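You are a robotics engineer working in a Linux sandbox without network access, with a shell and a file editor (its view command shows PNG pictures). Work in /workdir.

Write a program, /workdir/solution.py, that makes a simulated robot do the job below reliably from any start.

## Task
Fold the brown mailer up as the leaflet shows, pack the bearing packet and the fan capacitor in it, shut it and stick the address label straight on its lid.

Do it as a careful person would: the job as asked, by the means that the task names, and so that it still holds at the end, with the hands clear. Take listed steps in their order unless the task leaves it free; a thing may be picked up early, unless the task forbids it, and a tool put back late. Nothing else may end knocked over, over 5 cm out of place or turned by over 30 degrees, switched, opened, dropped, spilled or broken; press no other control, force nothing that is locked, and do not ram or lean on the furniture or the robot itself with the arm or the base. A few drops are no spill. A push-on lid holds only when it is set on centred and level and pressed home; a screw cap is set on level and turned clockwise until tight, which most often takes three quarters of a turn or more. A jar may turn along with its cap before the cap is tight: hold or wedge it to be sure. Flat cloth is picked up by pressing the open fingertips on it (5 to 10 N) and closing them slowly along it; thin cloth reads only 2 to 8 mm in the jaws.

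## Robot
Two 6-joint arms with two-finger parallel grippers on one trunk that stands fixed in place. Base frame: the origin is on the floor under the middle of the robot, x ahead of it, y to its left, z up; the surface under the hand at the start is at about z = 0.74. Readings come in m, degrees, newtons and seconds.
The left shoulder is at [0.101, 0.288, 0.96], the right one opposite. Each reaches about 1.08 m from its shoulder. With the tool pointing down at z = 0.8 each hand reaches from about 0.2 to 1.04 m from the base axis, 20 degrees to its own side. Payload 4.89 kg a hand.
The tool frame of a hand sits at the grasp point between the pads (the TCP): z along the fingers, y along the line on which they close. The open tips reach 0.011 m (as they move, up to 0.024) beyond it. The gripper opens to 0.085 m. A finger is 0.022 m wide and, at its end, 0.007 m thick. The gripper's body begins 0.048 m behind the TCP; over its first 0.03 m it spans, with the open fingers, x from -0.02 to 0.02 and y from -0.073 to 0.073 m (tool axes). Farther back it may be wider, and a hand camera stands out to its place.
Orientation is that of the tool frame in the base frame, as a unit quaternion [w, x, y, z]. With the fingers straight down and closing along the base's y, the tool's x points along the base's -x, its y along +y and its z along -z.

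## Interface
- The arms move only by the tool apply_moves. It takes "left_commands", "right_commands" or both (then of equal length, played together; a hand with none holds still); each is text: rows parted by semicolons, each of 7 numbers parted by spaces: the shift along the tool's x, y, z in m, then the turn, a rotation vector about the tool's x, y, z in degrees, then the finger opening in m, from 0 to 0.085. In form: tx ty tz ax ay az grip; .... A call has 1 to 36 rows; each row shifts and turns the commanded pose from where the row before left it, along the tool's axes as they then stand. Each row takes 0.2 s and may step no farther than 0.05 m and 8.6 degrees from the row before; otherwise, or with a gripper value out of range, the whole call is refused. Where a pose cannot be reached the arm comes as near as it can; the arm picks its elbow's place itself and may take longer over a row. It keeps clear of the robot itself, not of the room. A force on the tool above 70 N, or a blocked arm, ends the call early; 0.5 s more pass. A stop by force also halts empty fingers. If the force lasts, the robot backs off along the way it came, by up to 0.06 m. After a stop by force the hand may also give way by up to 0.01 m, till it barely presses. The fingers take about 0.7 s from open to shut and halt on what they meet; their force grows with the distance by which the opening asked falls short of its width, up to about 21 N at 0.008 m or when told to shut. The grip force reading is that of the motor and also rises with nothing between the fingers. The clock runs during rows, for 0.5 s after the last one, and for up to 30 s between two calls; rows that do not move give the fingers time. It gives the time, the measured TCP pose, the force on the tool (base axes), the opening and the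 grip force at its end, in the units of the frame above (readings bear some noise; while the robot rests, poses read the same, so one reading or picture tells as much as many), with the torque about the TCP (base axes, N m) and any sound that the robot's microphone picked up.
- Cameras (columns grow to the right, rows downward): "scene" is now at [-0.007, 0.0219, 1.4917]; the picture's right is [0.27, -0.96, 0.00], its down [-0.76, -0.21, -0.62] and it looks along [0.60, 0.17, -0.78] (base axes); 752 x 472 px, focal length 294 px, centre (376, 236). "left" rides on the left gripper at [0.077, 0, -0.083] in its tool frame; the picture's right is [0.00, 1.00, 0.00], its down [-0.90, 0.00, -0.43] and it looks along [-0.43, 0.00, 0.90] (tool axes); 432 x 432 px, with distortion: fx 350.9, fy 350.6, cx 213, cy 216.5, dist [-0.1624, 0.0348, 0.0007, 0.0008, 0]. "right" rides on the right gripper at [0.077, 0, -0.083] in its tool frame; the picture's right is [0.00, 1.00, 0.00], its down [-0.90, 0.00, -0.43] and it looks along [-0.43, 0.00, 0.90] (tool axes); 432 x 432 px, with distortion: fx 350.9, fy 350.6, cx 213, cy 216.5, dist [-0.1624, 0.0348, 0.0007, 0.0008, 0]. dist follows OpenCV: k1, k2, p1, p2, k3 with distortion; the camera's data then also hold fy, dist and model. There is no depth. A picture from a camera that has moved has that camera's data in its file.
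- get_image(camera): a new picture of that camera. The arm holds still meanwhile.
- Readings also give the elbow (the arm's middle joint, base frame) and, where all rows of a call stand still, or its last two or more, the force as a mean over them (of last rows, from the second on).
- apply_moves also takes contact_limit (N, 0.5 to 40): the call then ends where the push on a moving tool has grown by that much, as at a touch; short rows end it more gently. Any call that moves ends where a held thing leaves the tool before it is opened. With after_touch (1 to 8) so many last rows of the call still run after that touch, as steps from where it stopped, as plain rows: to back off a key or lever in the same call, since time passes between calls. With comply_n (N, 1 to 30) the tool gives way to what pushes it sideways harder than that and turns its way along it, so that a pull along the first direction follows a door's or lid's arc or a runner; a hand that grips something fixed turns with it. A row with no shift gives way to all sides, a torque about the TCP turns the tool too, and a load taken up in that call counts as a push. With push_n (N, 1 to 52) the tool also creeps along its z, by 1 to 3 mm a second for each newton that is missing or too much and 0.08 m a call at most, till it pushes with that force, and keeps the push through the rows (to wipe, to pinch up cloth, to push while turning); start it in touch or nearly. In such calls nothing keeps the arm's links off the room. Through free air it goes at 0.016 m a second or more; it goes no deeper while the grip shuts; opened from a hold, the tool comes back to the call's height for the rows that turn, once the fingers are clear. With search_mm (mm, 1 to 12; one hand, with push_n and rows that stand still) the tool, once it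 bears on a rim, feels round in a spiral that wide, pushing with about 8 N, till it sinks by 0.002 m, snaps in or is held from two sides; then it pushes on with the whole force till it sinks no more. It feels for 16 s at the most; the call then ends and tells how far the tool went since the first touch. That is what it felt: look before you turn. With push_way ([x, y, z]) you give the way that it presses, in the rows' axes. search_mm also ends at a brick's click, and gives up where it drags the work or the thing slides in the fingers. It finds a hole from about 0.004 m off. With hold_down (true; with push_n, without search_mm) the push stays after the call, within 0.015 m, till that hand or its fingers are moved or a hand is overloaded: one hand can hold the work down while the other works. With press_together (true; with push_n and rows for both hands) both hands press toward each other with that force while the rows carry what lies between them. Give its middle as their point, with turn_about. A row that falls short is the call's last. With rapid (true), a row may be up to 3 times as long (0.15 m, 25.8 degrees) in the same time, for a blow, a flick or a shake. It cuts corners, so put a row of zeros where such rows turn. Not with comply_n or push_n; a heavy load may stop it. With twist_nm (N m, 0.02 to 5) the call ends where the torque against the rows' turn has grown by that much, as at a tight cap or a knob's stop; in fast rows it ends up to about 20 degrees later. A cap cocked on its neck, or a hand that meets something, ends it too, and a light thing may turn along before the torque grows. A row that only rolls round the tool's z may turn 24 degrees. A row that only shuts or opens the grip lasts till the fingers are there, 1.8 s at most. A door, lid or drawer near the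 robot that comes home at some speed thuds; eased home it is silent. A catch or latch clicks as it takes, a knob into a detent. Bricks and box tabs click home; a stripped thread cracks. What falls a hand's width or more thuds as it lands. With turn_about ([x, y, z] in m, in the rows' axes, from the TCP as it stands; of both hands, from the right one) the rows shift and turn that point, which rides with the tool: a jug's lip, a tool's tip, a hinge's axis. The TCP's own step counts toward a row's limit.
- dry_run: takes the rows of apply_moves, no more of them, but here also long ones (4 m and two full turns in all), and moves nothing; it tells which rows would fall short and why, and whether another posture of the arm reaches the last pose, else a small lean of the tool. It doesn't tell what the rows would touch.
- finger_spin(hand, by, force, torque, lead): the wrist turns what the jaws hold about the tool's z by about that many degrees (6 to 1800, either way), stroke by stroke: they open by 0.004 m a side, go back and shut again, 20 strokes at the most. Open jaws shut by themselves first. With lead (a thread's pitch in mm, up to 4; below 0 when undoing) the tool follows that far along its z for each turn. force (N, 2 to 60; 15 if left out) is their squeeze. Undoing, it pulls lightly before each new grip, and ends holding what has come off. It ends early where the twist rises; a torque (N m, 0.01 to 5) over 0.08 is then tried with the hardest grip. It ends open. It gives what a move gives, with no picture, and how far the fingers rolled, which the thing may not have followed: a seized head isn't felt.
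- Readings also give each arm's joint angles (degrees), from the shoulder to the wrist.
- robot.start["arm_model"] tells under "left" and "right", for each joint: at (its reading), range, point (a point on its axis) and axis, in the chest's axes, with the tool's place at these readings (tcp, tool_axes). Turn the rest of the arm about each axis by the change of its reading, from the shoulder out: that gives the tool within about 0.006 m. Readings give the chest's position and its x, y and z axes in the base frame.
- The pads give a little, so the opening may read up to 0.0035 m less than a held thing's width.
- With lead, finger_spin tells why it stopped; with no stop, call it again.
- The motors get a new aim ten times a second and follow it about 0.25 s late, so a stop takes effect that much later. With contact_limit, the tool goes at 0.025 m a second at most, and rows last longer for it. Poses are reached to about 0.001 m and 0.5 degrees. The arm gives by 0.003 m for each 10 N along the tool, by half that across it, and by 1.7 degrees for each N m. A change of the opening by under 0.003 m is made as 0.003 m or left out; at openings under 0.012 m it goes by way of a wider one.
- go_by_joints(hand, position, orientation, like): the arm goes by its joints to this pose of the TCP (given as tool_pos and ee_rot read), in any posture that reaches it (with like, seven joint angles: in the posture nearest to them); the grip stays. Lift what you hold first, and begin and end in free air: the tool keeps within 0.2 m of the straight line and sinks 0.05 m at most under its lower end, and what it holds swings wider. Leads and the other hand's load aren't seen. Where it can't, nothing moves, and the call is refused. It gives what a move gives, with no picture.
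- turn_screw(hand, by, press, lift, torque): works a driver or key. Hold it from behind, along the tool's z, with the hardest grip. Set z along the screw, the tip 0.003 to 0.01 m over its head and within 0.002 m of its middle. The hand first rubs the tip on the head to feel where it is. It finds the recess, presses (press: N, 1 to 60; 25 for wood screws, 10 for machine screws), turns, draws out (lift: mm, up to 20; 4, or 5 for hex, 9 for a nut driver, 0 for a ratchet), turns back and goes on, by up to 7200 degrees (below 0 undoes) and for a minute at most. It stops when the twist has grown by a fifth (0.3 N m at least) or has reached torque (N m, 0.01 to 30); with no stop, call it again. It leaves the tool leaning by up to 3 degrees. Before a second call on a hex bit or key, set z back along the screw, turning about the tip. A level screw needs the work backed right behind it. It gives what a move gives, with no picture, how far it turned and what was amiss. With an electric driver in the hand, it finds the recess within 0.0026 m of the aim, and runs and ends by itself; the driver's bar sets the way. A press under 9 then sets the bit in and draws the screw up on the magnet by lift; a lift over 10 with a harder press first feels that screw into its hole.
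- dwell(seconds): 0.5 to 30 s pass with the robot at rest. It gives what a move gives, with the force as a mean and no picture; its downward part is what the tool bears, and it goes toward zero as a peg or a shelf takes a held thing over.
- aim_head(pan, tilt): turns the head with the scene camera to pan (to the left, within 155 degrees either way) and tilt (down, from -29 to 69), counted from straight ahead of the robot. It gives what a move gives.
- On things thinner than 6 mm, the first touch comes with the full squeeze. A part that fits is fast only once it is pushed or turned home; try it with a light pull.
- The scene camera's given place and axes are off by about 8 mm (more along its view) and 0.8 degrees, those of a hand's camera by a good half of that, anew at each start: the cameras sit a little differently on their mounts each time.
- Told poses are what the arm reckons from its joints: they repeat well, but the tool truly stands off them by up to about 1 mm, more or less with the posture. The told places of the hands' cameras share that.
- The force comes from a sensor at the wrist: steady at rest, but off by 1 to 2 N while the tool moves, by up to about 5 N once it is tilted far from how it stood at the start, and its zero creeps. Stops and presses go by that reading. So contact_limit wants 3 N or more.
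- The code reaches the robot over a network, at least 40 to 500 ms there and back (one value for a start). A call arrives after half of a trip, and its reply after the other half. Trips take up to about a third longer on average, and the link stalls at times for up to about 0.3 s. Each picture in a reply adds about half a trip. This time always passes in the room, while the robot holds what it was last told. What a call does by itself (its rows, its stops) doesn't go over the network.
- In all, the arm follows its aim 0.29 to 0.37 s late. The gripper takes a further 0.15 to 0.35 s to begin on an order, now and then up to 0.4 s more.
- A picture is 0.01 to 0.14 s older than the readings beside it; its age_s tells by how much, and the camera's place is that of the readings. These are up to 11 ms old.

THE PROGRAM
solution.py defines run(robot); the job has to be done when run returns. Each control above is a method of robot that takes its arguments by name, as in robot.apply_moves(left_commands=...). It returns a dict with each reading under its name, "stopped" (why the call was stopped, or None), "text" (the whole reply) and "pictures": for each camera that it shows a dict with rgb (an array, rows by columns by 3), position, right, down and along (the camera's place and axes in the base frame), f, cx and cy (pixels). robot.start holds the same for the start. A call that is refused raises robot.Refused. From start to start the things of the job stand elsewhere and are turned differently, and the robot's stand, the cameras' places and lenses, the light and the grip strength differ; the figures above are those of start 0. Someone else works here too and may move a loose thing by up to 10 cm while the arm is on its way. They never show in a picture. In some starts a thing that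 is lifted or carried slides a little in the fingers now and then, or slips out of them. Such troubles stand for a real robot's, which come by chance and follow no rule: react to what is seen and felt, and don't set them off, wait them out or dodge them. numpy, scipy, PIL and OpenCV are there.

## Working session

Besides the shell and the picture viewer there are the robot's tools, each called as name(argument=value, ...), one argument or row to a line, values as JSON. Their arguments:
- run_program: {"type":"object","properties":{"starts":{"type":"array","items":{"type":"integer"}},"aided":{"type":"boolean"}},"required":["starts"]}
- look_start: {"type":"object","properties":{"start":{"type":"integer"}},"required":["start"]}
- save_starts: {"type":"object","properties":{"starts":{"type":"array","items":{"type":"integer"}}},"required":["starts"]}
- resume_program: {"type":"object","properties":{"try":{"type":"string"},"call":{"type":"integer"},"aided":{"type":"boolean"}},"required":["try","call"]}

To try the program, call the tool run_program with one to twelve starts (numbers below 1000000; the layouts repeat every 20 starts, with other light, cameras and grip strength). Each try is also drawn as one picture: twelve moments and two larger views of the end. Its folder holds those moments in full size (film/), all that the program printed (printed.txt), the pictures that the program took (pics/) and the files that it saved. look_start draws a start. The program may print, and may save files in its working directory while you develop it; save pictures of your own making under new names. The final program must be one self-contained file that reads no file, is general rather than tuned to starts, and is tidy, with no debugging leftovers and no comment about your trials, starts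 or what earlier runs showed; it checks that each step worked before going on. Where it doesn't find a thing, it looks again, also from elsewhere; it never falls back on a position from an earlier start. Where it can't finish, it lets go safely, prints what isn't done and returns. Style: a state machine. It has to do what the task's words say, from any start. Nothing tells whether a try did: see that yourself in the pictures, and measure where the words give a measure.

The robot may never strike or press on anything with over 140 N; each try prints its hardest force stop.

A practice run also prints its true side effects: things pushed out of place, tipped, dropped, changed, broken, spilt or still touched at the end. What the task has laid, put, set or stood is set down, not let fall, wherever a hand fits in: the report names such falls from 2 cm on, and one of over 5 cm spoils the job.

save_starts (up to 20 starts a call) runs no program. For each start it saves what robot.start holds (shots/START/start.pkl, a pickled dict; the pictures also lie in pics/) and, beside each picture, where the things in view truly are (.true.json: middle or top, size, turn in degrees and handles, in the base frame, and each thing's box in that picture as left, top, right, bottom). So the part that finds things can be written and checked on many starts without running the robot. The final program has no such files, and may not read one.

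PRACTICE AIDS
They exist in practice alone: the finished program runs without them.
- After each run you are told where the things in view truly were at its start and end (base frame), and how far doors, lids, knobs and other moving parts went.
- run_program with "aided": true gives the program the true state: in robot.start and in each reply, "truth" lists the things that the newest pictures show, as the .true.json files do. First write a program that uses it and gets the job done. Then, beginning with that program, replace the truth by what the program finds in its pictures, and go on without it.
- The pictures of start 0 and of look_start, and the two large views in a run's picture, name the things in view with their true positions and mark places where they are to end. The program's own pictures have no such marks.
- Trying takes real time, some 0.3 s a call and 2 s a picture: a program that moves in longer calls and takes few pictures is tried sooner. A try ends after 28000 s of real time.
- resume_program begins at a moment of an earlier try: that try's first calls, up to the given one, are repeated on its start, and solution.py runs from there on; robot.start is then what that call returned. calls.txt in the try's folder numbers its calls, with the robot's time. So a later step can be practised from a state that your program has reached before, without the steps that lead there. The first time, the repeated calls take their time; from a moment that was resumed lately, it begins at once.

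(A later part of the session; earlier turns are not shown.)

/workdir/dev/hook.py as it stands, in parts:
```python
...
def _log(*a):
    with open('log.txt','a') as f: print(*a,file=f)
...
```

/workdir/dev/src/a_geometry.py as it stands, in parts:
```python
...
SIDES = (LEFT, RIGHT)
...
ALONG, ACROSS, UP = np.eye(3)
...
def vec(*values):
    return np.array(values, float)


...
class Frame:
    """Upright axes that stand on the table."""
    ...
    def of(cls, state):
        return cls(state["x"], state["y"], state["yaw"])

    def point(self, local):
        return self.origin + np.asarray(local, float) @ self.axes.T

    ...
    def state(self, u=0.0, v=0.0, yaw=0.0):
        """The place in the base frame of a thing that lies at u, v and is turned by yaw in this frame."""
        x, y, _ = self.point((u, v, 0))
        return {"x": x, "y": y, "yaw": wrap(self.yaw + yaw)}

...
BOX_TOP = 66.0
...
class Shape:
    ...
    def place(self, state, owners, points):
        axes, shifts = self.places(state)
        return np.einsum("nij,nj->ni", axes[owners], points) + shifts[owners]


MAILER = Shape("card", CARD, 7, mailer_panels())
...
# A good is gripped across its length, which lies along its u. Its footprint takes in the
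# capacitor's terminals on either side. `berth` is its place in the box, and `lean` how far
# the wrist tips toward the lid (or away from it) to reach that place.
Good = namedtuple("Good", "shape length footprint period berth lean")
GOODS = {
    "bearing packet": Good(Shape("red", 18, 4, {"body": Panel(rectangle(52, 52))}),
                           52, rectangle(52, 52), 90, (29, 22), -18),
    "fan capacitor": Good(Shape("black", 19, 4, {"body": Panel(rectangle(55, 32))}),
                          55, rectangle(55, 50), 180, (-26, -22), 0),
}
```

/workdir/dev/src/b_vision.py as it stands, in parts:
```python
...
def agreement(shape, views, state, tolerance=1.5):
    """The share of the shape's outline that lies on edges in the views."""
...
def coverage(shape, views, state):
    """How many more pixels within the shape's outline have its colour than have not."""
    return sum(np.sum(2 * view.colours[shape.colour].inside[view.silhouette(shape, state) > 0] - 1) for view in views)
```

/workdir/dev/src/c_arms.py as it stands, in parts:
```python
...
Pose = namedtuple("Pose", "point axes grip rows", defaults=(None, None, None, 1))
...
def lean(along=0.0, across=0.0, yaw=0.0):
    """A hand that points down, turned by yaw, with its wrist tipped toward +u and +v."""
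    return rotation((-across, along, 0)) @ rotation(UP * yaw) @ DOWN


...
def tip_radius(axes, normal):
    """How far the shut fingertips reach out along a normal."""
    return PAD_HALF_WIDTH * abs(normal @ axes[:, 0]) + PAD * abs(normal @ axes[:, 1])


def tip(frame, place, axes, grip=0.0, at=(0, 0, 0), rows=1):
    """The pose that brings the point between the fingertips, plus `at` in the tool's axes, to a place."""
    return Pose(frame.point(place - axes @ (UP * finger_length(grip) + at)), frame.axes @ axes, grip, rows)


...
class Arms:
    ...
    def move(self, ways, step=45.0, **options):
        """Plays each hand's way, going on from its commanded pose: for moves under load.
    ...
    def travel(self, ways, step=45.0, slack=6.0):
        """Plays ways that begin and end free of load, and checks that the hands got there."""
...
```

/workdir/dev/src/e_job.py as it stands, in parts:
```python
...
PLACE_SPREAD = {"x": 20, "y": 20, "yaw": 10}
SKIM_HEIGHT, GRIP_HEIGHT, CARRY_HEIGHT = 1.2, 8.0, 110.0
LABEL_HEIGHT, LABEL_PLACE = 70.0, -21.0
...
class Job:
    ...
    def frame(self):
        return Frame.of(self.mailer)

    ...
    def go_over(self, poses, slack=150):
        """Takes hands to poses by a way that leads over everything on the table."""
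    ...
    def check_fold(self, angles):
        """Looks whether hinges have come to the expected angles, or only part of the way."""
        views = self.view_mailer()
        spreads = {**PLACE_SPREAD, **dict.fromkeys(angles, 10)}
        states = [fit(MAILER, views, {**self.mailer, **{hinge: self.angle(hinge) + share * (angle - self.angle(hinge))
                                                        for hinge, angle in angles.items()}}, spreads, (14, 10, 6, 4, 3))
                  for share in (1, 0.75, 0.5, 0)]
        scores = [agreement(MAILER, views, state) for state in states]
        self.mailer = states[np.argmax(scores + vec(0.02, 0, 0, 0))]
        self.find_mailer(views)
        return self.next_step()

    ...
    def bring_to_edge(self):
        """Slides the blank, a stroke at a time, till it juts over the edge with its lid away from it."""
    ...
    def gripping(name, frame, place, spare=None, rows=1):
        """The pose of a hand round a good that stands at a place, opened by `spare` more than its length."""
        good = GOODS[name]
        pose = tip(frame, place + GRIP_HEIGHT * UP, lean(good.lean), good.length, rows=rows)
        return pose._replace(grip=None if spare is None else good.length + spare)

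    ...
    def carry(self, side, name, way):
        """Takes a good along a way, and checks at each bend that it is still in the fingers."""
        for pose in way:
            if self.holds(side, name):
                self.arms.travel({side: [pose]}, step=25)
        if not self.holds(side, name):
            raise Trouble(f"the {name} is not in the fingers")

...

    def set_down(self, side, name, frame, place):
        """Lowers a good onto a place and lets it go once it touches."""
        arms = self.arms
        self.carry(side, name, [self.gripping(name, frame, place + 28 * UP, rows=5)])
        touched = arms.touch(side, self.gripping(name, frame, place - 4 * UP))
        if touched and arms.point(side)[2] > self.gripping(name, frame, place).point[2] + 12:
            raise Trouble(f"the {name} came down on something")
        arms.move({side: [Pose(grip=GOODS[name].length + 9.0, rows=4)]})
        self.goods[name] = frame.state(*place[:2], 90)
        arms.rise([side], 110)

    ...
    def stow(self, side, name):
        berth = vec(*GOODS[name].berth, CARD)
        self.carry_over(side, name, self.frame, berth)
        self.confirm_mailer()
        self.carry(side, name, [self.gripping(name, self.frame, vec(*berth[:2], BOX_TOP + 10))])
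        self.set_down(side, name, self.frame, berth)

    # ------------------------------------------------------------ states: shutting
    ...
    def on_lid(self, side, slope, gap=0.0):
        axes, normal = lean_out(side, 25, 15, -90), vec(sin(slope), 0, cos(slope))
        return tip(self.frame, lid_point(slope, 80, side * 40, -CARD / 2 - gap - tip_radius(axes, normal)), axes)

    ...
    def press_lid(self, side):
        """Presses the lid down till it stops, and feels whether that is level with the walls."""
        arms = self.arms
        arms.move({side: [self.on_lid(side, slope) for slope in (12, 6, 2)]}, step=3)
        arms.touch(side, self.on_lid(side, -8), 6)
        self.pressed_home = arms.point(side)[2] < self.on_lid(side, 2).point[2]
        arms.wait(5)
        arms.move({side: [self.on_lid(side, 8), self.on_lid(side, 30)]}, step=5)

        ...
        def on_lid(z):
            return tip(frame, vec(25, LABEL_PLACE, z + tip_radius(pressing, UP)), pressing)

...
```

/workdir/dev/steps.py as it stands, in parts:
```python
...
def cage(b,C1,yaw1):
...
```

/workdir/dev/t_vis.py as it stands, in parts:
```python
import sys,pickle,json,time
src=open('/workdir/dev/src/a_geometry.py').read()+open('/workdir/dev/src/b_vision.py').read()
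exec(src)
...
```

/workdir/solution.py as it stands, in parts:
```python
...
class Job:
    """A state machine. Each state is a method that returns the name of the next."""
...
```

```bash
cd /workdir; python3 - <<'EOF'
p='dev/src/e_job.py';s=open(p).read()
def rep(a,b):
    global s
    assert s.count(a)==1,(a,s.count(a));s=s.replace(a,b)
rep('''        scores = [agreement(MAILER, views, state) for state in states]
        self.mailer = states[np.argmax(scores + vec(0.02, 0, 0, 0))]
''','''        scores = vec(*(coverage(MAILER, views, state) for state in states))
        self.mailer = states[np.argmax(scores + abs(scores[0]) * vec(0.01, 0, 0, 0))]
''')
rep("self.on_lid(side, 2).point[2]","self.on_lid(side, -1).point[2]")
rep("1.2, 8.0, 110.0","1.2, 8.0, 85.0")
rep('''    def set_down(self, side, name, frame, place):
        """Lowers a good onto a place and lets it go once it touches."""''','''    def set_down(self, side, name, frame, place, shove=0.0):
        """Lowers a good onto a place till it touches, slides it on along u by `shove` and lets it go."""''')
rep('''        arms.move({side: [Pose(grip=GOODS[name].length + 9.0, rows=4)]})
        self.goods[name] = frame.state(*place[:2], 90)
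''','''        arms.move({side: [Pose(arms.point(side) + frame.axes @ (shove, 0, 0.7)),
                          Pose(grip=GOODS[name].length + 9.0, rows=4)]}, step=3)
        self.goods[name] = frame.state(place[0] + shove, place[1], 90)
''')
rep('''        self.carry(side, name, [self.gripping(name, self.frame, vec(*berth[:2], BOX_TOP + 10))])
        self.set_down(side, name, self.frame, berth)
''','''        self.carry(side, name, [self.gripping(name, self.frame, vec(*berth[:2], BOX_TOP + 10))])
        self.set_down(side, name, self.frame, berth, GOODS[name].shove)
''')
open(p,'w').write(s)
p='dev/src/a_geometry.py';s=open(p).read()
rep('''# capacitor's terminals on either side. `berth` is its place in the box, and `lean` how far
# the wrist tips toward the lid (or away from it) to reach that place.
Good = namedtuple("Good", "shape length footprint period berth lean")''','''# capacitor's terminals on either side. `berth` is where it is set down in the box, `shove`
# how far it is then slid away from the tuck flap's way, and `lean` tips the wrist off the lid.
Good = namedtuple("Good", "shape length footprint period berth shove lean")''')
rep("(29, 22), -18)","(29, 22), 0, -18)")
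rep("(-26, -22), 0)","(-26, -22), 15, 0)")
open(p,'w').write(s)
EOF
dev/mk; nproc
```

```text
2
```

run_program(
  starts=[0,6,1,5,8,9],
  aided=true,
)

```text
start 0: the program ran to its end; ended at 799 s after 362 calls; force stops 0; side effects: none; picture: runs/057_start0/film.png
truly, at the start (base frame, m): brown mailer middle [0.49, 0.082, 0.741], turned -89.0 degrees; bearing packet middle [0.679, 0.474, 0.749], turned 154.0 degrees; brown mailer inside top [0.494, 0.082, 0.743], turned -89.0 degrees; fan capacitor middle [0.579, 0.408, 0.749], turned 7.0 degrees; address label middle [0.745, -0.123, 0.81], turned -117.0 degrees; brown mailer right lid wing middle [0.677, -0.027, 0.741], turned to 0.0 degrees (shut 90.0, open 0.0); brown mailer right back ear middle [0.583, -0.04, 0.741], turned to 0.0 degrees (shut 90.0, open 0.0); brown mailer left inner wall middle [0.489, 0.281, 0.741], turned to 0.0 degrees (shut 90.0, open 0.0); label feeder middle [0.794, -0.147, 0.792], turned -117.0 degrees; brown mailer right wall top middle [0.492, -0.083, 0.741], turned to 0.0 degrees (shut 90.0, open 0.0); brown mailer right outer wall middle [0.492, -0.048, 0.741], turned to 0.0 degrees (shut 90.0, open 0.0); brown mailer lid middle [0.675, 0.083, 0.741], turned to -0.0 degrees (shut 90.0, open 0.0); brown mailer right inner wall middle [0.492, -0.118, 0.741], turned to 0.0 degrees (shut 90.0, open 0.0); brown mailer left wall top middle [0.489, 0.246, 0.741], turned to 0.0 degrees (shut 90.0, open 0.0); brown mailer back wall middle [0.584, 0.083, 0.741], turned to -0.0 degrees (shut 90.0, open 0.0); brown mailer tuck flap middle [0.763, 0.084, 0.741], turned to -0.0 degrees (shut 90.0, open 0.0)
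truly, at the end (base frame, m): address label middle [0.549, 0.119, 0.804], turned -91.0 degrees; brown mailer left wall top middle [0.552, 0.234, 0.805], turned to 82.7 degrees (shut 90.0, open 0.0); brown mailer left outer wall middle [0.552, 0.238, 0.773], turned to 89.6 degrees (shut 90.0, open 0.0); brown mailer left inner wall middle [0.552, 0.231, 0.774], turned to 96.6 degrees (shut 90.0, open 0.0); brown mailer left lid wing middle [0.553, 0.227, 0.779], turned to 89.0 degrees (shut 90.0, open 0.0)
truly, parts that move: brown mailer right lid wing turns from 90 (shut) to 0 (open) degrees: 0 at the start, 0 to 94.3 on the way, 89 at the end; brown mailer right back ear turns from 90 (shut) to 0 (open) degrees: 0 at the start, -34.5 to 145.8 on the way, 89.6 at the end; brown mailer left inner wall turns from 90 (shut) to 0 (open) degrees: 0 at the start, 0 to 100.6 on the way, 96.6 at the end; brown mailer right wall top turns from 90 (shut) to 0 (open) degrees: 0 at the start, 0 to 98.6 on the way, 82.5 at the end; brown mailer right outer wall turns from 90 (shut) to 0 (open) degrees: 0 at the start, -0.2 to 90 on the way, 89.6 at the end; brown mailer lid turns from 90 (shut) to 0 (open) degrees: -0 at the start, -0 to 91.2 on the way, 91.2 at the end; brown mailer right inner wall turns from 90 (shut) to 0 (open) degrees: 0 at the start, 0 to 99.1 on the way, 96.8 at the end; brown mailer left wall top turns from 90 (shut) to 0 (open) degrees: 0 at the start, 0 to 97.1 on the way, 82.7 at the end
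pack: stopped in row 7 (left hand): the force on the tool changed by as much as was asked; the commanded pose now lies on the row's line, as far along as the tool got

start 6: the program ran to its end; ended at 375 s after 187 calls; force stops 0; side effects: none; picture: runs/057_start6/film.png
truly, at the start (base frame, m): brown mailer middle [0.563, 0.084, 0.741], turned -29.0 degrees; bearing packet middle [0.451, 0.319, 0.749], turned -131.0 degrees; brown mailer inside top [0.565, 0.088, 0.743], turned -29.0 degrees; fan capacitor middle [0.552, 0.485, 0.749], turned 167.0 degrees; address label middle [0.51, -0.286, 0.81], turned -82.0 degrees; label feeder middle [0.565, -0.278, 0.792], turned -82.0 degrees; brown mailer right front ear middle [0.626, -0.055, 0.741], turned to -0.0 degrees (shut 90.0, open 0.0); brown mailer right wall top middle [0.707, 0.004, 0.741], turned to 0.0 degrees (shut 90.0, open 0.0); brown mailer right inner wall middle [0.737, -0.013, 0.741], turned to 0.0 degrees (shut 90.0, open 0.0); brown mailer right outer wall middle [0.677, 0.021, 0.741], turned to 0.0 degrees (shut 90.0, open 0.0); brown mailer front wall middle [0.518, 0.003, 0.741], turned to 0.0 degrees (shut 90.0, open 0.0); brown mailer right back ear middle [0.715, 0.105, 0.741], turned to 0.0 degrees (shut 90.0, open 0.0); brown mailer left lid wing middle [0.557, 0.3, 0.741], turned to 0.0 degrees (shut 90.0, open 0.0); brown mailer tuck flap middle [0.695, 0.322, 0.741], turned to -0.0 degrees (shut 90.0, open 0.0); brown mailer left front ear middle [0.412, 0.063, 0.741], turned to -0.0 degrees (shut 90.0, open 0.0); brown mailer lid middle [0.653, 0.245, 0.741], turned to -0.0 degrees (shut 90.0, open 0.0)
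truly, at the end (base frame, m): brown mailer middle [0.572, 0.083, 0.742], turned -36.0 degrees; bearing packet middle [0.444, 0.564, 0.749], turned -90.0 degrees; brown mailer inside top [0.574, 0.086, 0.743], turned -36.0 degrees; fan capacitor middle [0.552, 0.485, 0.749], turned 167.0 degrees; address label middle [0.51, -0.286, 0.81], turned -82.0 degrees; label feeder middle [0.565, -0.278, 0.792], turned -82.0 degrees; brown mailer left lid wing middle [0.593, 0.297, 0.741], turned to -0.0 degrees (shut 90.0, open 0.0); brown mailer left back ear middle [0.528, 0.229, 0.742], turned to 0.0 degrees (shut 90.0, open 0.0); brown mailer left inner wall middle [0.411, 0.2, 0.742], turned to 0.0 degrees (shut 90.0, open 0.0); brown mailer tuck flap middle [0.733, 0.302, 0.742], turned to 0.0 degrees (shut 90.0, open 0.0)
truly, parts that move: brown mailer right front ear turns from 90 (shut) to 0 (open) degrees: -0 at the start, -0 to -0 on the way, 0 at the end; brown mailer right wall top turns from 90 (shut) to 0 (open) degrees: 0 at the start, 0 to 0 on the way, -0 at the end; brown mailer right inner wall turns from 90 (shut) to 0 (open) degrees: 0 at the start, 0 to 0 on the way, -0 at the end; brown mailer right outer wall turns from 90 (shut) to 0 (open) degrees: 0 at the start, 0 to 0 on the way, 0 at the end; brown mailer front wall turns from 90 (shut) to 0 (open) degrees: 0 at the start, -0.2 to 0 on the way, -0.1 at the end; brown mailer right back ear turns from 90 (shut) to 0 (open) degrees: 0 at the start, 0 to 0 on the way, 0 at the end; brown mailer left lid wing turns from 90 (shut) to 0 (open) degrees: 0 at the start, 0 to 0 on the way, -0 at the end; brown mailer tuck flap turns from 90 (shut) to 0 (open) degrees: -0 at the start, -0 to -0 on the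 way, 0 at the end
Gave up at 'bring_to_edge'. Not done: folding, packing the bearing packet, packing the fan capacitor, shutting, labelling.

start 1: the program ran to its end; ended at 366 s after 218 calls; force stops 0; side effects: none; picture: runs/057_start1/film.png
truly, at the start (base frame, m): brown mailer middle [0.728, 0.023, 0.741], turned 26.0 degrees; bearing packet middle [0.544, 0.485, 0.749], turned 132.0 degrees; brown mailer inside top [0.727, 0.027, 0.743], turned 26.0 degrees; fan capacitor middle [0.737, 0.407, 0.749], turned -172.0 degrees; address label middle [0.585, -0.279, 0.81], turned -124.0 degrees; brown mailer left front ear middle [0.659, -0.113, 0.741], turned to -0.0 degrees (shut 90.0, open 0.0); brown mailer tuck flap middle [0.608, 0.267, 0.741], turned to -0.0 degrees (shut 90.0, open 0.0); brown mailer left wall top middle [0.581, -0.05, 0.741], turned to 0.0 degrees (shut 90.0, open 0.0); brown mailer left outer wall middle [0.612, -0.034, 0.741], turned to 0.0 degrees (shut 90.0, open 0.0); brown mailer left inner wall middle [0.55, -0.065, 0.741], turned to 0.0 degrees (shut 90.0, open 0.0); label feeder middle [0.63, -0.31, 0.792], turned -124.0 degrees; brown mailer front wall middle [0.77, -0.06, 0.741], turned to 0.0 degrees (shut 90.0, open 0.0); brown mailer left back ear middle [0.578, 0.051, 0.741], turned to 0.0 degrees (shut 90.0, open 0.0); brown mailer lid middle [0.647, 0.189, 0.741], turned to -0.0 degrees (shut 90.0, open 0.0); brown mailer right lid wing middle [0.745, 0.239, 0.741], turned to 0.0 degrees (shut 90.0, open 0.0); brown mailer back wall middle [0.687, 0.107, 0.741], turned to -0.0 degrees (shut 90.0, open 0.0)
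truly, at the end (base frame, m): brown mailer middle [0.688, 0.051, 0.742], turned -1.0 degrees; bearing packet middle [0.544, 0.485, 0.749], turned 132.0 degrees; brown mailer inside top [0.688, 0.055, 0.743], turned -1.0 degrees; fan capacitor middle [0.737, 0.407, 0.749], turned -172.0 degrees; address label middle [0.585, -0.279, 0.81], turned -124.0 degrees; label feeder middle [0.63, -0.31, 0.792], turned -124.0 degrees; brown mailer tuck flap middle [0.694, 0.323, 0.742], turned to 0.3 degrees (shut 90.0, open 0.0); brown mailer left lid wing middle [0.582, 0.238, 0.742], turned to 0.6 degrees (shut 90.0, open 0.0)
truly, parts that move: brown mailer left front ear turns from 90 (shut) to 0 (open) degrees: -0 at the start, -0 to -0 on the way, 0 at the end; brown mailer tuck flap turns from 90 (shut) to 0 (open) degrees: -0 at the start, -0 to 0.3 on the way, 0.3 at the end; brown mailer left wall top turns from 90 (shut) to 0 (open) degrees: 0 at the start, -0.1 to 0 on the way, -0 at the end; brown mailer left outer wall turns from 90 (shut) to 0 (open) degrees: 0 at the start, 0 to 0.1 on the way, 0.1 at the end; brown mailer left inner wall turns from 90 (shut) to 0 (open) degrees: 0 at the start, 0 to 0.1 on the way, 0 at the end; brown mailer front wall turns from 90 (shut) to 0 (open) degrees: 0 at the start, -0.2 to 0 on the way, -0.1 at the end; brown mailer left back ear turns from 90 (shut) to 0 (open) degrees: 0 at the start, 0 to 0.3 on the way, 0.3 at the end; brown mailer lid turns from 90 (shut) to 0 (open) degrees: -0 at the start, -0 to -0 on the way, -0 at the end
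bring_to_edge: the mailer is not to be seen as expected
bring_to_edge: the mailer is not to be seen as expected
inspect: the mailer is not to be seen as expected
bring_to_edge: the mailer is not to be seen as expected
inspect: the mailer is not to be seen as expected
bring_to_edge: the mailer is not to be seen as expected
inspect: the mailer is not to be seen as expected
inspect: the mailer is not to be seen as expected
inspect: the mailer is not to be seen as expected
Gave up at 'inspect'. Not done: folding, packing the bearing packet, packing the fan capacitor, shutting, labelling.

start 5: the program ran to its end; ended at 836 s after 355 calls; force stops 0; side effects: none; picture: runs/057_start5/film.png
truly, at the start (base frame, m): brown mailer middle [0.65, 0.256, 0.741], turned -100.0 degrees; bearing packet middle [0.669, 0.552, 0.749], turned -132.0 degrees; brown mailer inside top [0.654, 0.256, 0.743], turned -100.0 degrees; fan capacitor middle [0.881, 0.46, 0.749], turned 125.0 degrees; address label middle [0.792, -0.137, 0.81], turned -97.0 degrees; brown mailer right inner wall middle [0.615, 0.06, 0.741], turned to 0.0 degrees (shut 90.0, open 0.0); brown mailer right wall top middle [0.621, 0.094, 0.741], turned to 0.0 degrees (shut 90.0, open 0.0); brown mailer right outer wall middle [0.627, 0.128, 0.741], turned to 0.0 degrees (shut 90.0, open 0.0); brown mailer right front ear middle [0.538, 0.152, 0.741], turned to -0.0 degrees (shut 90.0, open 0.0); brown mailer left front ear middle [0.581, 0.393, 0.741], turned to -0.0 degrees (shut 90.0, open 0.0); brown mailer left inner wall middle [0.685, 0.452, 0.741], turned to 0.0 degrees (shut 90.0, open 0.0); brown mailer right back ear middle [0.719, 0.12, 0.741], turned to 0.0 degrees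 (shut 90.0, open 0.0); brown mailer left wall top middle [0.679, 0.419, 0.741], turned to 0.0 degrees (shut 90.0, open 0.0); brown mailer left outer wall middle [0.672, 0.384, 0.741], turned to 0.0 degrees (shut 90.0, open 0.0); label feeder middle [0.847, -0.144, 0.792], turned -97.0 degrees; brown mailer front wall middle [0.558, 0.273, 0.741], turned to 0.0 degrees (shut 90.0, open 0.0)
truly, at the end (base frame, m): address label middle [0.59, 0.063, 0.804], turned -89.0 degrees; brown mailer left wall top middle [0.59, 0.183, 0.805], turned to 81.8 degrees (shut 90.0, open 0.0); brown mailer left outer wall middle [0.59, 0.186, 0.773], turned to 89.6 degrees (shut 90.0, open 0.0); brown mailer left inner wall middle [0.591, 0.179, 0.774], turned to 97.5 degrees (shut 90.0, open 0.0); brown mailer left lid wing middle [0.591, 0.175, 0.779], turned to 89.0 degrees (shut 90.0, open 0.0)
truly, parts that move: brown mailer right inner wall turns from 90 (shut) to 0 (open) degrees: 0 at the start, 0 to 98.7 on the way, 95.5 at the end; brown mailer right wall top turns from 90 (shut) to 0 (open) degrees: 0 at the start, 0 to 98.9 on the way, 83.8 at the end; brown mailer right outer wall turns from 90 (shut) to 0 (open) degrees: 0 at the start, -0.2 to 90.2 on the way, 89.6 at the end; brown mailer right front ear turns from 90 (shut) to 0 (open) degrees: -0 at the start, -31.7 to 142.6 on the way, 89.5 at the end; brown mailer left front ear turns from 90 (shut) to 0 (open) degrees: -0 at the start, -31.7 to 144.8 on the way, 89.5 at the end; brown mailer left inner wall turns from 90 (shut) to 0 (open) degrees: 0 at the start, 0 to 99.6 on the way, 97.5 at the end; brown mailer right back ear turns from 90 (shut) to 0 (open) degrees: 0 at the start, -33.4 to 144.1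 on the way, 89.5 at the end; brown mailer left wall top turns from 90 (shut) to 0 (open) degrees: 0 at the start, 0 to 96.8 on the way, 81.8 at the end

start 8: the program ran to its end; ended at 615 s after 277 calls; force stops 0; side effects: none; picture: runs/057_start8/film.png
truly, at the start (base frame, m): brown mailer middle [0.635, 0.062, 0.741], turned -103.0 degrees; bearing packet middle [0.93, 0.15, 0.749], turned -27.0 degrees; brown mailer inside top [0.638, 0.062, 0.743], turned -103.0 degrees; fan capacitor middle [0.868, 0.31, 0.749], turned -43.0 degrees; address label middle [0.825, -0.233, 0.81], turned -87.0 degrees; brown mailer left inner wall middle [0.679, 0.257, 0.741], turned to 0.0 degrees (shut 90.0, open 0.0); brown mailer right inner wall middle [0.59, -0.132, 0.741], turned to 0.0 degrees (shut 90.0, open 0.0); brown mailer left wall top middle [0.671, 0.223, 0.741], turned to 0.0 degrees (shut 90.0, open 0.0); brown mailer right wall top middle [0.598, -0.098, 0.741], turned to 0.0 degrees (shut 90.0, open 0.0); brown mailer right back ear middle [0.697, -0.077, 0.741], turned to 0.0 degrees (shut 90.0, open 0.0); brown mailer right outer wall middle [0.606, -0.064, 0.741], turned to 0.0 degrees (shut 90.0, open 0.0); brown mailer left outer wall middle [0.664, 0.189, 0.741], turned to 0.0 degrees (shut 90.0, open 0.0); brown mailer left back ear middle [0.751, 0.161, 0.741], turned to 0.0 degrees (shut 90.0, open 0.0); brown mailer right lid wing middle [0.791, -0.086, 0.741], turned to 0.0 degrees (shut 90.0, open 0.0); brown mailer left front ear middle [0.572, 0.202, 0.741], turned to -0.0 degrees (shut 90.0, open 0.0); label feeder middle [0.88, -0.23, 0.792], turned -87.0 degrees
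truly, at the end (base frame, m): brown mailer middle [0.588, 0.048, 0.741], turned -90.0 degrees; bearing packet middle [0.93, 0.15, 0.749], turned -27.0 degrees; brown mailer inside top [0.592, 0.048, 0.743], turned -90.0 degrees; fan capacitor middle [0.868, 0.31, 0.749], turned -43.0 degrees; address label middle [0.825, -0.233, 0.81], turned -87.0 degrees; brown mailer left lid wing middle [0.647, 0.159, 0.865], turned to 7.7 degrees (shut 90.0, open 0.0)
truly, parts that move: brown mailer left inner wall turns from 90 (shut) to 0 (open) degrees: 0 at the start, 0 to 100.4 on the way, 97.8 at the end; brown mailer right inner wall turns from 90 (shut) to 0 (open) degrees: 0 at the start, 0 to 99.5 on the way, 98.2 at the end; brown mailer left wall top turns from 90 (shut) to 0 (open) degrees: 0 at the start, 0 to 98.3 on the way, 81.5 at the end; brown mailer right wall top turns from 90 (shut) to 0 (open) degrees: 0 at the start, 0 to 99.4 on the way, 81.1 at the end; brown mailer right back ear turns from 90 (shut) to 0 (open) degrees: 0 at the start, -33.2 to 145.6 on the way, 89.5 at the end; brown mailer right outer wall turns from 90 (shut) to 0 (open) degrees: 0 at the start, -0.2 to 90.3 on the way, 89.6 at the end; brown mailer left outer wall turns from 90 (shut) to 0 (open) degrees: 0 at the start, 0 to 90.4 on the way, 89.6 at the end; brown mailer left back ear turns from 90 (shut) to 0 (open) degrees: 0 at the start, -33.2 to 143.7 on the way, 89.5 at the end
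pack: the left hand did not reach its place
pack: the left hand did not reach its place
pack: the left hand did not reach its place
pack: the left hand did not reach its place
pack: the left hand did not reach its place
Gave up at 'pack'. Not done: packing the bearing packet, packing the fan capacitor, shutting, labelling.

start 9: the program ran to its end; ended at 328 s after 176 calls; force stops 0; side effects: none; picture: runs/057_start9/film.png
truly, at the start (base frame, m): brown mailer middle [0.722, -0.057, 0.741], turned -56.0 degrees; bearing packet middle [0.668, 0.227, 0.749], turned 20.0 degrees; brown mailer inside top [0.725, -0.055, 0.743], turned -56.0 degrees; fan capacitor middle [0.869, 0.235, 0.749], turned -149.0 degrees; address label middle [0.711, -0.475, 0.81], turned -80.0 degrees; brown mailer right front ear middle [0.715, -0.21, 0.741], turned to -0.0 degrees (shut 90.0, open 0.0); label feeder middle [0.766, -0.466, 0.792], turned -80.0 degrees; brown mailer left inner wall middle [0.61, 0.108, 0.741], turned to 0.0 degrees (shut 90.0, open 0.0); brown mailer left wall top middle [0.63, 0.08, 0.741], turned to 0.0 degrees (shut 90.0, open 0.0); brown mailer right inner wall middle [0.833, -0.222, 0.741], turned to 0.0 degrees (shut 90.0, open 0.0); brown mailer right wall top middle [0.814, -0.193, 0.741], turned to 0.0 degrees (shut 90.0, open 0.0); brown mailer left outer wall middle [0.649, 0.051, 0.741], turned to 0.0 degrees (shut 90.0, open 0.0); brown mailer right outer wall middle [0.795, -0.164, 0.741], turned to 0.0 degrees (shut 90.0, open 0.0); brown mailer front wall middle [0.645, -0.109, 0.741], turned to 0.0 degrees (shut 90.0, open 0.0); brown mailer left front ear middle [0.577, -0.007, 0.741], turned to -0.0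 degrees (shut 90.0, open 0.0); brown mailer left back ear middle [0.729, 0.096, 0.741], turned to 0.0 degrees (shut 90.0, open 0.0)
truly, at the end (base frame, m): brown mailer middle [0.715, -0.08, 0.742], turned -55.0 degrees; bearing packet middle [0.668, 0.227, 0.749], turned 20.0 degrees; brown mailer inside top [0.718, -0.078, 0.743], turned -55.0 degrees; fan capacitor middle [0.869, 0.235, 0.749], turned -149.0 degrees; address label middle [0.711, -0.475, 0.81], turned -80.0 degrees; label feeder middle [0.766, -0.466, 0.792], turned -80.0 degrees
truly, parts that move: brown mailer right front ear turns from 90 (shut) to 0 (open) degrees: -0 at the start, -0 to -0 on the way, -0 at the end; brown mailer left inner wall turns from 90 (shut) to 0 (open) degrees: 0 at the start, 0 to 0 on the way, -0 at the end; brown mailer left wall top turns from 90 (shut) to 0 (open) degrees: 0 at the start, 0 to 0.5 on the way, 0.4 at the end; brown mailer right inner wall turns from 90 (shut) to 0 (open) degrees: 0 at the start, 0 to 0 on the way, 0 at the end; brown mailer right wall top turns from 90 (shut) to 0 (open) degrees: 0 at the start, 0 to 0 on the way, 0 at the end; brown mailer left outer wall turns from 90 (shut) to 0 (open) degrees: 0 at the start, 0 to 0 on the way, -0 at the end; brown mailer right outer wall turns from 90 (shut) to 0 (open) degrees: 0 at the start, 0 to 0 on the way, 0 at the end; brown mailer front wall turns from 90 (shut) to 0 (open) degrees: 0 at the start, -0.1 to 0 on the way, -0.1 at the end
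Gave up at 'bring_to_edge'. Not done: folding, packing the bearing packet, packing the fan capacitor, shutting, labelling.
```

```bash
cd /workdir; dev/r
```

```text
== 057_start0
TROUBLE pack stopped in row 7 (left hand): the force on the tool changed by as much as was asked; the commanded pose now lies on the row's line, as far along as the tool 
   SEEN stuck label -0.9,-20.1,-0.6 true -4.0,-20.0,-1.0
   SEEN stuck label -0.8,-20.5,-0.2 true -4.0,-20.0,-1.0
fold_ears x2, fold_side_wall x2, pack x4, END done  {'pack': 1} calls 362 pics 92
== 057_start1
TROUBLE bring_to_edge the mailer is not to be seen as expected
#84 [142] view_mailer:885 SHORT right hand out of reach, approached as far as the arm can: row 19 
TROUBLE bring_to_edge the mailer is not to be seen as expected
TROUBLE inspect the mailer is not to be seen as expected
#124 [211] view_mailer:885 SHORT right hand out of reach, approached as far as the arm can: row 19
TROUBLE bring_to_edge the mailer is not to be seen as expected
TROUBLE inspect the mailer is not to be seen as expected
bring_to_edge x11, END inspect  {'bring_to_edge': 4, 'inspect': 5} calls 218 pics 106
== 057_start5
#216 [522] look_closely:1332 SHORT left hand out of reach, approached as far as the arm can: row 9 (row 9: joint 3 at its end (1 is a
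   SEEN stuck label -0.7,-23.4,1.2 true -2.4,-25.0,0.0
   SEEN stuck label -0.6,-23.7,1.2 true -2.4,-25.0,0.0
bring_to_edge x2, fold_ears x2, fold_side_wall x2, pack x3, END done  {} calls 355 pics 91
== 057_start6
bring_to_edge x12, END bring_to_edge  {} calls 187 pics 82
== 057_start8
#199 [472] look_closely:1332 SHORT left hand out of reach, approached as far as the arm can: row 5 (row 5: joint 3 at its end (1 is a
TROUBLE pack the left hand did not reach its place
#201 [475] loosen:841 SHORT left hand out of reach, approached as far as the arm can: row 1 (ro
#216 [503] look_closely:1332 SHORT left hand out of reach, approached as far as the arm can: row 5 (row 5: joint 3 at its end (1 is 
TROUBLE pack the left hand did not reach its place
#218 [506] loosen:841 SHORT left hand out of reach, approached as far as the arm can: row 1 (ro
#233 [534] look_closely:1332 SHORT left hand out of reach, approached as far as the arm can: row 5 (row 5: joint 3 at its end (1 is a
bring_to_edge x2, fold_ears x2, fold_side_wall x2, pack x5, END pack  {'pack': 5} calls 277 pics 87
== 057_start9
bring_to_edge x12, END bring_to_edge  {} calls 176 pics 83
```

```bash
cd /workdir; for r in 057_start6 057_start9 057_start1; do dev/l 'slide' $r | grep -v -E ':1059|:106[0-5] '| cut -c1-175 | sed 's/STOP stopped in//; s/(.* hand): the force.*|/|/' | head -16; done; grep -n "def slide" solution.py
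```

```text
== 057_start6
#44 [72] slide:1067 l:77.9,162.7,8.7 F=1,0,1 r:-78.6,-164.0,8.1 F=0,0,1
#45 [75] slide:1070 l:77.7,163.0,-0.6 F=0,0,1  row 11 (left hand): the force on the tool changed by as muc
#46 [78] slide:1070 r:-78.5,-162.3,-0.0 F=1,-0,2  row 13 (right hand): the force on the tool changed by as mu
#47 [86] slide:1072 l:172.8,115.1,0.1 F=0,0,-0 r:-175.2,67.4,1.1 F=0,-0,1 | mailer@574,87,2,-35,0
#48 [87] slide:1072 l:172.8,115.1,0.2 F=1,0,0 r:-177.1,83.0,1.0 F=1,0,2
#49 [89] slide:1075 l:74.0,159.1,60.4 F=-1,1,-1 r:-73.7,-160.4,61.4 F=0,0,0
#58 [101] slide:1067 l:78.3,162.9,7.9 F=0,1,1 r:-78.1,-162.7,8.4 F=0,-0,1
#59 [104] slide:1070 l:78.3,163.0,-0.7 F=1,1,1  row 11 (left hand): the force on the tool changed by as muc
#60 [107] slide:1070 r:-77.9,-163.1,-0.2 F=1,1,1  row 12 (right hand): the force on the tool changed by as mu
#61 [115] slide:1072 l:145.6,147.5,0.3 F=-0,1,1 r:-195.5,71.1,1.2 F=1,1,0
#62 [116] slide:1072 l:145.7,147.5,0.3 F=0,1,1 r:-197.6,79.6,1.1 F=1,0,1
#63 [117] slide:1075 l:74.0,159.1,60.3 F=-0,0,0 r:-73.8,-158.3,61.0 F=-0,1,-0
#72 [129] slide:1067 l:78.3,162.3,8.1 F=0,1,0 r:-78.2,-163.0,8.4 F=0,1,1
#73 [132] slide:1070 l:78.5,163.9,-0.8 F=0,-0,1  row 12 (left hand): the force on the tool changed by as muc
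#74 [136] slide:1070 r:-78.1,-163.2,-0.1 F=0,0,1  row 12 (right hand): the force on the tool changed by as mu
== 057_start9
#26 [34] slide:1067 l:78.8,163.1,8.4 F=-0,-1,0 r:-78.0,-162.1,8.2 F=0,-1,1
#27 [37] slide:1070 l:77.5,163.4,0.2 F=-0,-1,1  row 12 (left hand): the force on the tool changed by as muc
#28 [40] slide:1070 r:-78.2,-163.2,0.2 F=-0,-1,1  row 13 (right hand): the force on the tool changed by as mu
#29 [46] slide:1072 l:114.0,107.8,3.0 F=-2,2,5 r:-192.5,-62.0,1.4 F=0,-0,1 | mailer@716,-59,2,-54,0
#30 [48] slide:1075 l:73.8,158.6,61.0 F=0,-0,-0 r:-73.8,-159.0,60.6 F=-0,-1,-0
#39 [60] slide:1067 l:77.8,163.4,7.4 F=0,-1,0 r:-78.8,-162.7,8.3 F=-1,-0,-0
#40 [63] slide:1070 l:77.6,163.2,0.2 F=-0,-1,-0  row 12 (left hand): the force on the tool changed by as muc
#41 [66] slide:1070 r:-77.5,-162.4,0.2 F=-0,-0,1  row 12 (right hand): the force on the tool changed by as mu
#42 [71] slide:1072 l:113.4,109.4,2.9 F=-2,1,5 r:-194.2,-61.9,1.1 F=1,-1,0
#43 [73] slide:1075 l:73.7,158.9,60.9 F=0,-0,-0 r:-73.8,-160.7,60.7 F=-0,-1,0
#52 [85] slide:1067 l:78.2,162.5,8.1 F=-0,-1,-0 r:-78.4,-162.9,7.7 F=0,-0,1
#53 [88] slide:1070 l:78.2,162.6,-0.0 F=-0,-1,-0  row 12 (left hand): the force on the tool changed by as muc
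#54 [91] slide:1070 r:-78.3,-163.1,0.2 F=0,-1,1  row 11 (right hand): the force on the tool changed by as mu
#55 [96] slide:1072 l:113.0,109.4,3.3 F=-3,1,5 r:-193.4,-63.2,0.7 F=0,-0,1 | mailer@717,-62,2,-55,0
#56 [98] slide:1075 l:73.6,158.8,61.1 F=-0,-1,-1 r:-74.5,-160.1,60.9 F=-0,-0,-1
== 057_start1
#26 [33] slide:1067 l:78.6,-163.3,7.4 F=-0,0,0 r:-77.9,162.6,8.1 F=0,1,0
#27 [36] slide:1070 l:78.9,-163.1,-0.2 F=-0,0,1  row 12 (left hand): the force on the tool changed by as muc
#28 [39] slide:1070 r:-78.0,162.7,-0.5 F=1,0,1  row 12 (right hand): the force on the tool changed by as mu
#29 [44] slide:1072 l:7.8,-113.5,2.5 F=1,0,5 r:38.6,235.0,2.5 F=-3,0,5 | mailer@708,42,1,12,0
#30 [45] slide:1075 l:74.6,-158.7,59.9 F=-0,0,-0 r:-73.7,159.6,60.3 F=0,1,-0
#39 [57] slide:1067 l:78.9,-163.7,7.1 F=-0,0,-0 r:-77.3,163.3,7.4 F=0,1,1
#40 [60] slide:1070 l:77.8,-162.8,-0.3 F=0,-0,0  row 12 (left hand): the force on the tool changed by as muc
#41 [63] slide:1070 r:-78.2,162.9,-0.4 F=1,1,1  row 10 (right hand): the force on the tool changed by as mu
#42 [66] slide:1072 l:44.4,-135.4,2.6 F=0,0,4 r:-33.3,207.0,1.1 F=-0,-0,0 | mailer@695,50,2,5,0
#43 [67] slide:1075 l:74.9,-159.2,60.2 F=-0,0,-1 r:-74.1,158.8,60.8 F=0,1,-0
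#52 [79] slide:1067 l:77.8,-163.3,8.7 F=-0,-0,0 r:-78.6,162.8,7.6 F=0,0,0
#53 [82] slide:1070 l:78.3,-162.8,-0.3 F=-0,0,0  row 11 (left hand): the force on the tool changed by as muc
#54 [84] slide:1070 r:-78.8,162.8,-0.5 F=0,0,1  row 10 (right hand): the force on the tool changed by as mu
#55 [87] slide:1072 l:30.1,-146.3,2.3 F=4,1,6 r:-49.0,196.3,1.0 F=0,1,-0 | mailer@688,50,2,-1,0
#56 [88] slide:1075 l:73.9,-159.6,60.8 F=0,0,-1 r:-73.8,159.7,61.0 F=0,1,-0
1056:    def slide(self, cage, states):
```

```bash
cd /workdir; cat > dev/x.py <<'EOF'
CALL=79
def experiment(j):
    def slide(cage, states):
        arms=j.arms
        axes = lean(yaw=0 if abs(cage.easy) < 90 else 180)
        def fingers(state, side, height, gap=0.0, rows=1):
            corner = cage.corners[side]
            return tip(Frame.of(state), corner + gap * np.sign(corner) + height * UP, axes, rows=rows)
        j.go_over({side: fingers(j.mailer, side, 50, 4) for side in SIDES}, slack=6)
        for h,step,opt in ((-1,4,{}),(-1,7,{}),(-1,10,{}),(-0.3,10,{}),(-0.3,10,dict(push_n=3)),(-1,20,{})):
            _log('TRY',h,step,opt)
            arms.travel({side: [fingers(j.mailer, side, 8, 2, 3)] for side in SIDES})
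            arms.travel({side: [fingers(j.mailer, side, h, 2, 5)] for side in SIDES})
            for way in (states,states[::-1]):
                try: arms.move({side: [fingers(state, side, h) for state in way] for side in SIDES},step=step,**opt)
                except Trouble as t:
                    _log('TROUBLE',str(t)[:150]);arms.move({side: [fingers(states[0], side, 0.3)] for side in SIDES},step=3);break
    Job.slide=lambda s,c,t:slide(c,t)
    j.bring_to_edge()
EOF
dev/mk runs/054_start6/state_0079_bring_to_edge.pk dev/x.py
```

```text
(no output)
```

resume_program(
  try="054_start6",
  call=79,
  aided=true,
)

```text
start 6: the program ran to its end; ended at 189 s after 29 calls; force stops 2, the hardest at 70 N; side effects: spares box left front ear is still touched; spares box right back ear is still touched; picture: runs/058_start6/film.png
truly, at the start (base frame, m): brown mailer middle [0.563, 0.084, 0.741], turned -29.0 degrees; bearing packet middle [0.451, 0.319, 0.749], turned -131.0 degrees; brown mailer inside top [0.565, 0.088, 0.743], turned -29.0 degrees; fan capacitor middle [0.552, 0.485, 0.749], turned 167.0 degrees; address label middle [0.51, -0.286, 0.81], turned -82.0 degrees; label feeder middle [0.565, -0.278, 0.792], turned -82.0 degrees; brown mailer right front ear middle [0.626, -0.055, 0.741], turned to -0.0 degrees (shut 90.0, open 0.0); brown mailer right wall top middle [0.707, 0.004, 0.741], turned to 0.0 degrees (shut 90.0, open 0.0); brown mailer right inner wall middle [0.737, -0.013, 0.741], turned to 0.0 degrees (shut 90.0, open 0.0); brown mailer right outer wall middle [0.677, 0.021, 0.741], turned to 0.0 degrees (shut 90.0, open 0.0); brown mailer front wall middle [0.518, 0.003, 0.741], turned to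 0.0 degrees (shut 90.0, open 0.0); brown mailer right back ear middle [0.715, 0.105, 0.741], turned to 0.0 degrees (shut 90.0, open 0.0); brown mailer left lid wing middle [0.557, 0.3, 0.741], turned to 0.0 degrees (shut 90.0, open 0.0); brown mailer tuck flap middle [0.695, 0.322, 0.741], turned to -0.0 degrees (shut 90.0, open 0.0); brown mailer left front ear middle [0.412, 0.063, 0.741], turned to -0.0 degrees (shut 90.0, open 0.0); brown mailer lid middle [0.653, 0.245, 0.741], turned to -0.0 degrees (shut 90.0, open 0.0)
truly, at the end (base frame, m): brown mailer middle [0.492, 0.112, 0.742], turned -80.0 degrees; bearing packet middle [0.444, 0.566, 0.749], turned -90.0 degrees; brown mailer inside top [0.496, 0.112, 0.743], turned -80.0 degrees; fan capacitor middle [0.552, 0.485, 0.749], turned 167.0 degrees; address label middle [0.51, -0.286, 0.81], turned -82.0 degrees; brown mailer right back ear middle [0.605, 0.008, 0.741], turned to -0.1 degrees (shut 90.0, open 0.0); brown mailer left front ear middle [0.38, 0.216, 0.742], turned to 0.7 degrees (shut 90.0, open 0.0); brown mailer right outer wall middle [0.516, -0.016, 0.742], turned to 0.0 degrees (shut 90.0, open 0.0); brown mailer right wall top middle [0.522, -0.05, 0.742], turned to 0.9 degrees (shut 90.0, open 0.0); brown mailer left wall top middle [0.463, 0.274, 0.742], turned to -0.1 degrees (shut 90.0, open 0.0); brown mailer left outer wall middle [0.469, 0.24, 0.742], turned to 0.0 degrees (shut 90.0, open 0.0); brown mailer left inner wall middle [0.457, 0.308, 0.742], turned to 0.1 degrees (shut 90.0, open 0.0); brown mailer right inner wall middle [0.528, -0.084, 0.742], turned to 0.0 degrees (shut 90.0, open 0.0); brown mailer right lid wing middle [0.695, 0.036, 0.742], turned to 0.2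 degrees (shut 90.0, open 0.0); brown mailer back wall middle [0.584, 0.128, 0.742], turned to -0.0 degrees (shut 90.0, open 0.0); brown mailer front wall middle [0.401, 0.095, 0.742], turned to 0.0 degrees (shut 90.0, open 0.0)
truly, parts that move: brown mailer right front ear turns from 90 (shut) to 0 (open) degrees: -0 at the start, -0 to 0.1 on the way, 0.1 at the end; brown mailer right wall top turns from 90 (shut) to 0 (open) degrees: 0 at the start, 0 to 0.9 on the way, 0.9 at the end; brown mailer right inner wall turns from 90 (shut) to 0 (open) degrees: 0 at the start, 0 to 0 on the way, 0 at the end; brown mailer right outer wall turns from 90 (shut) to 0 (open) degrees: 0 at the start, 0 to 0.1 on the way, 0 at the end; brown mailer front wall turns from 90 (shut) to 0 (open) degrees: 0 at the start, 0 to 0 on the way, 0 at the end; brown mailer right back ear turns from 90 (shut) to 0 (open) degrees: 0 at the start, -0.1 to 0.4 on the way, -0.1 at the end; brown mailer left lid wing turns from 90 (shut) to 0 (open) degrees: 0 at the start, 0 to 0.3 on the way, 0.3 at the end; brown mailer tuck flap turns from 90 (shut) to 0 (open) degrees: -0 at the start, -0 to -0 on the way, -0 at the end
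```

```bash
cd /workdir; dev/l | cut -c1-200 | tail -n +6
```

```text
TRY -1 4 {}
#85 [141] slide:1743 l:-75.8,160.8,7.8 F=-0,1,1 r:76.3,-160.5,8.7 F=-1,1,0
#86 [143] slide:1744 l:-76.6,161.0,-0.7 F=-0,1,1 r:76.4,-161.6,-0.2 F=-1,0,4
#87 [147] slide:1746 l:-29.7,194.1,-0.6 F=-0,0,0 r:13.8,-154.6,-0.1 F=4,0,4 | mailer@477,135,2,-92,0
#88 [152] slide:1746 l:-74.0,159.1,-0.4 F=0,1,0 r:73.4,-158.8,-0.1 F=-4,-0,4 | mailer@488,118,2,-75,0
TRY -1 7 {}
#89 [153] slide:1743 l:-75.6,161.0,7.3 F=1,1,-0 r:77.2,-161.5,6.5 F=-1,1,0
#90 [155] slide:1744 l:-77.3,161.3,-0.2 F=0,1,1 r:76.5,-160.7,-0.2 F=-0,-0,2
#91 [158] slide:1746 l:-30.6,194.6,-0.5 F=0,1,0 r:13.0,-154.5,-0.0 F=3,0,3 | mailer@476,134,1,-92,0
#92 [162] slide:1746 l:-74.8,159.4,-0.1 F=1,0,0 r:73.3,-159.0,-0.1 F=-3,0,4 | mailer@488,118,1,-75,0
TRY -1 10 {}
#93 [163] slide:1743 l:-75.7,160.8,7.9 F=0,1,-1 r:76.2,-161.4,7.0 F=-1,1,-0
#94 [165] slide:1744 l:-76.6,161.0,-0.7 F=-0,1,3 r:76.8,-159.8,-0.0 F=0,1,0
#95 [166] slide:1746 l:-68.1,164.3,-0.3 F=0,1,1 r:63.7,-159.6,0.6 F=-0,0,0 STOP stopped in row 4 (left hand): the force on the tool passed its limit a | mailer@487,120,1,-77,0
TROUBLE stopped in row 4 (left hand): the force on the tool passed its limit at 70 N (the readings are from after the stop); the commanded pose is now the mea
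#96 [168] slide:1748 l:-74.0,159.3,-0.2 F=0,2,-0 r:74.3,-158.7,2.0 F=-3,2,5 | mailer@487,117,2,-75,0
TRY -0.3 10 {}
#97 [169] slide:1743 l:-75.8,160.6,8.5 F=-0,0,-0 r:77.1,-161.3,5.4 F=0,1,-0
#98 [171] slide:1744 l:-77.0,160.5,-0.7 F=0,0,0 r:75.9,-161.0,0.6 F=0,1,0
#99 [174] slide:1746 l:-31.0,194.0,-0.1 F=-1,1,0 r:12.5,-154.0,2.8 F=3,1,6 | mailer@494,127,2,-84,0
#100 [176] slide:1746 l:-75.3,159.5,-0.6 F=-0,4,0 r:73.3,-159.2,2.5 F=-3,1,7 | mailer@487,114,2,-78,0
TRY -0.3 10 {'push_n': 3}
#101 [178] slide:1743 l:-75.3,160.4,8.5 F=0,0,-0 r:76.5,-160.5,5.4 F=0,0,0
#102 [179] slide:1744 l:-76.1,160.5,-0.5 F=1,0,1 r:76.5,-161.6,2.6 F=-0,0,5
#103 [181] slide:1746 l:-73.5,160.0,-0.8 F=-0,0,0 r:73.6,-160.5,2.9 F=0,1,0 STOP stopped in row 3 (left hand): the force on the tool passed its limit a
TROUBLE stopped in row 3 (left hand): the force on the tool passed its limit at 70 N (the readings are from after the stop); the commanded pose is now the mea
#104 [182] slide:1748 l:-74.9,159.2,0.6 F=0,1,-0 r:74.5,-159.1,2.6 F=-2,-1,7
TRY -1 20 {}
#105 [183] slide:1743 l:-75.8,161.1,7.8 F=0,0,-0 r:75.6,-160.7,5.7 F=0,1,1
#106 [185] slide:1744 l:-76.1,161.1,-0.9 F=0,1,1 r:76.3,-160.6,2.4 F=-4,-0,9
#107 [187] slide:1746 l:-30.6,193.7,0.4 F=-4,-1,7 r:14.6,-153.9,2.6 F=2,1,9 | mailer@497,120,2,-84,0
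#108 [189] slide:1746 l:-74.8,159.5,-0.8 F=-0,4,1 r:73.5,-159.1,2.4 F=-4,-0,11 | mailer@492,112,2,-80,0
```

```bash
cd /workdir; cat > dev/x.py <<'EOF'
CALL=79
def experiment(j):
    def slide(cage, states):
        arms=j.arms
        def fingers(state, side, height, gap=0.0, rows=1):
            corner = cage.corners[side]
            axes = lean(*(-L*np.sign(corner[:2])),0 if abs(cage.easy) < 90 else 180)
            return tip(Frame.of(state), corner + gap * np.sign(corner) + (height+tip_radius(axes,UP)) * UP, axes, rows=rows)
        L=4
        j.go_over({side: fingers(j.mailer, side, 50, 4) for side in SIDES}, slack=6)
        for L,h,step,opt in ((4,-1,10,{}),(4,-1,20,{}),(4,-.3,10,{}),(4,-2,10,{}),(4,-1,10,{}),(0,-2.5,10,{}),(0,-2.5,20,{}),(0,-2.5,10,{})):
            _log('TRY',L,h,step,opt)
            arms.travel({side: [fingers(j.mailer, side, 8, 4, 3)] for side in SIDES})
            arms.travel({side: [fingers(j.mailer, side, h, 4, 5)] for side in SIDES})
            for way in (states,states[::-1]):
                try: arms.move({side: [fingers(state, side, h) for state in way] for side in SIDES},step=step,**opt)
                except Trouble as t:
                    _log('TROUBLE',str(t)[:50]);arms.move({side: [fingers(states[0], side, h)] for side in SIDES},step=3);break
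    Job.slide=lambda s,c,t:slide(c,t)
    j.bring_to_edge()
EOF
dev/mk runs/054_start6/state_0079_bring_to_edge.pk dev/x.py
```

```text
(no output)
```

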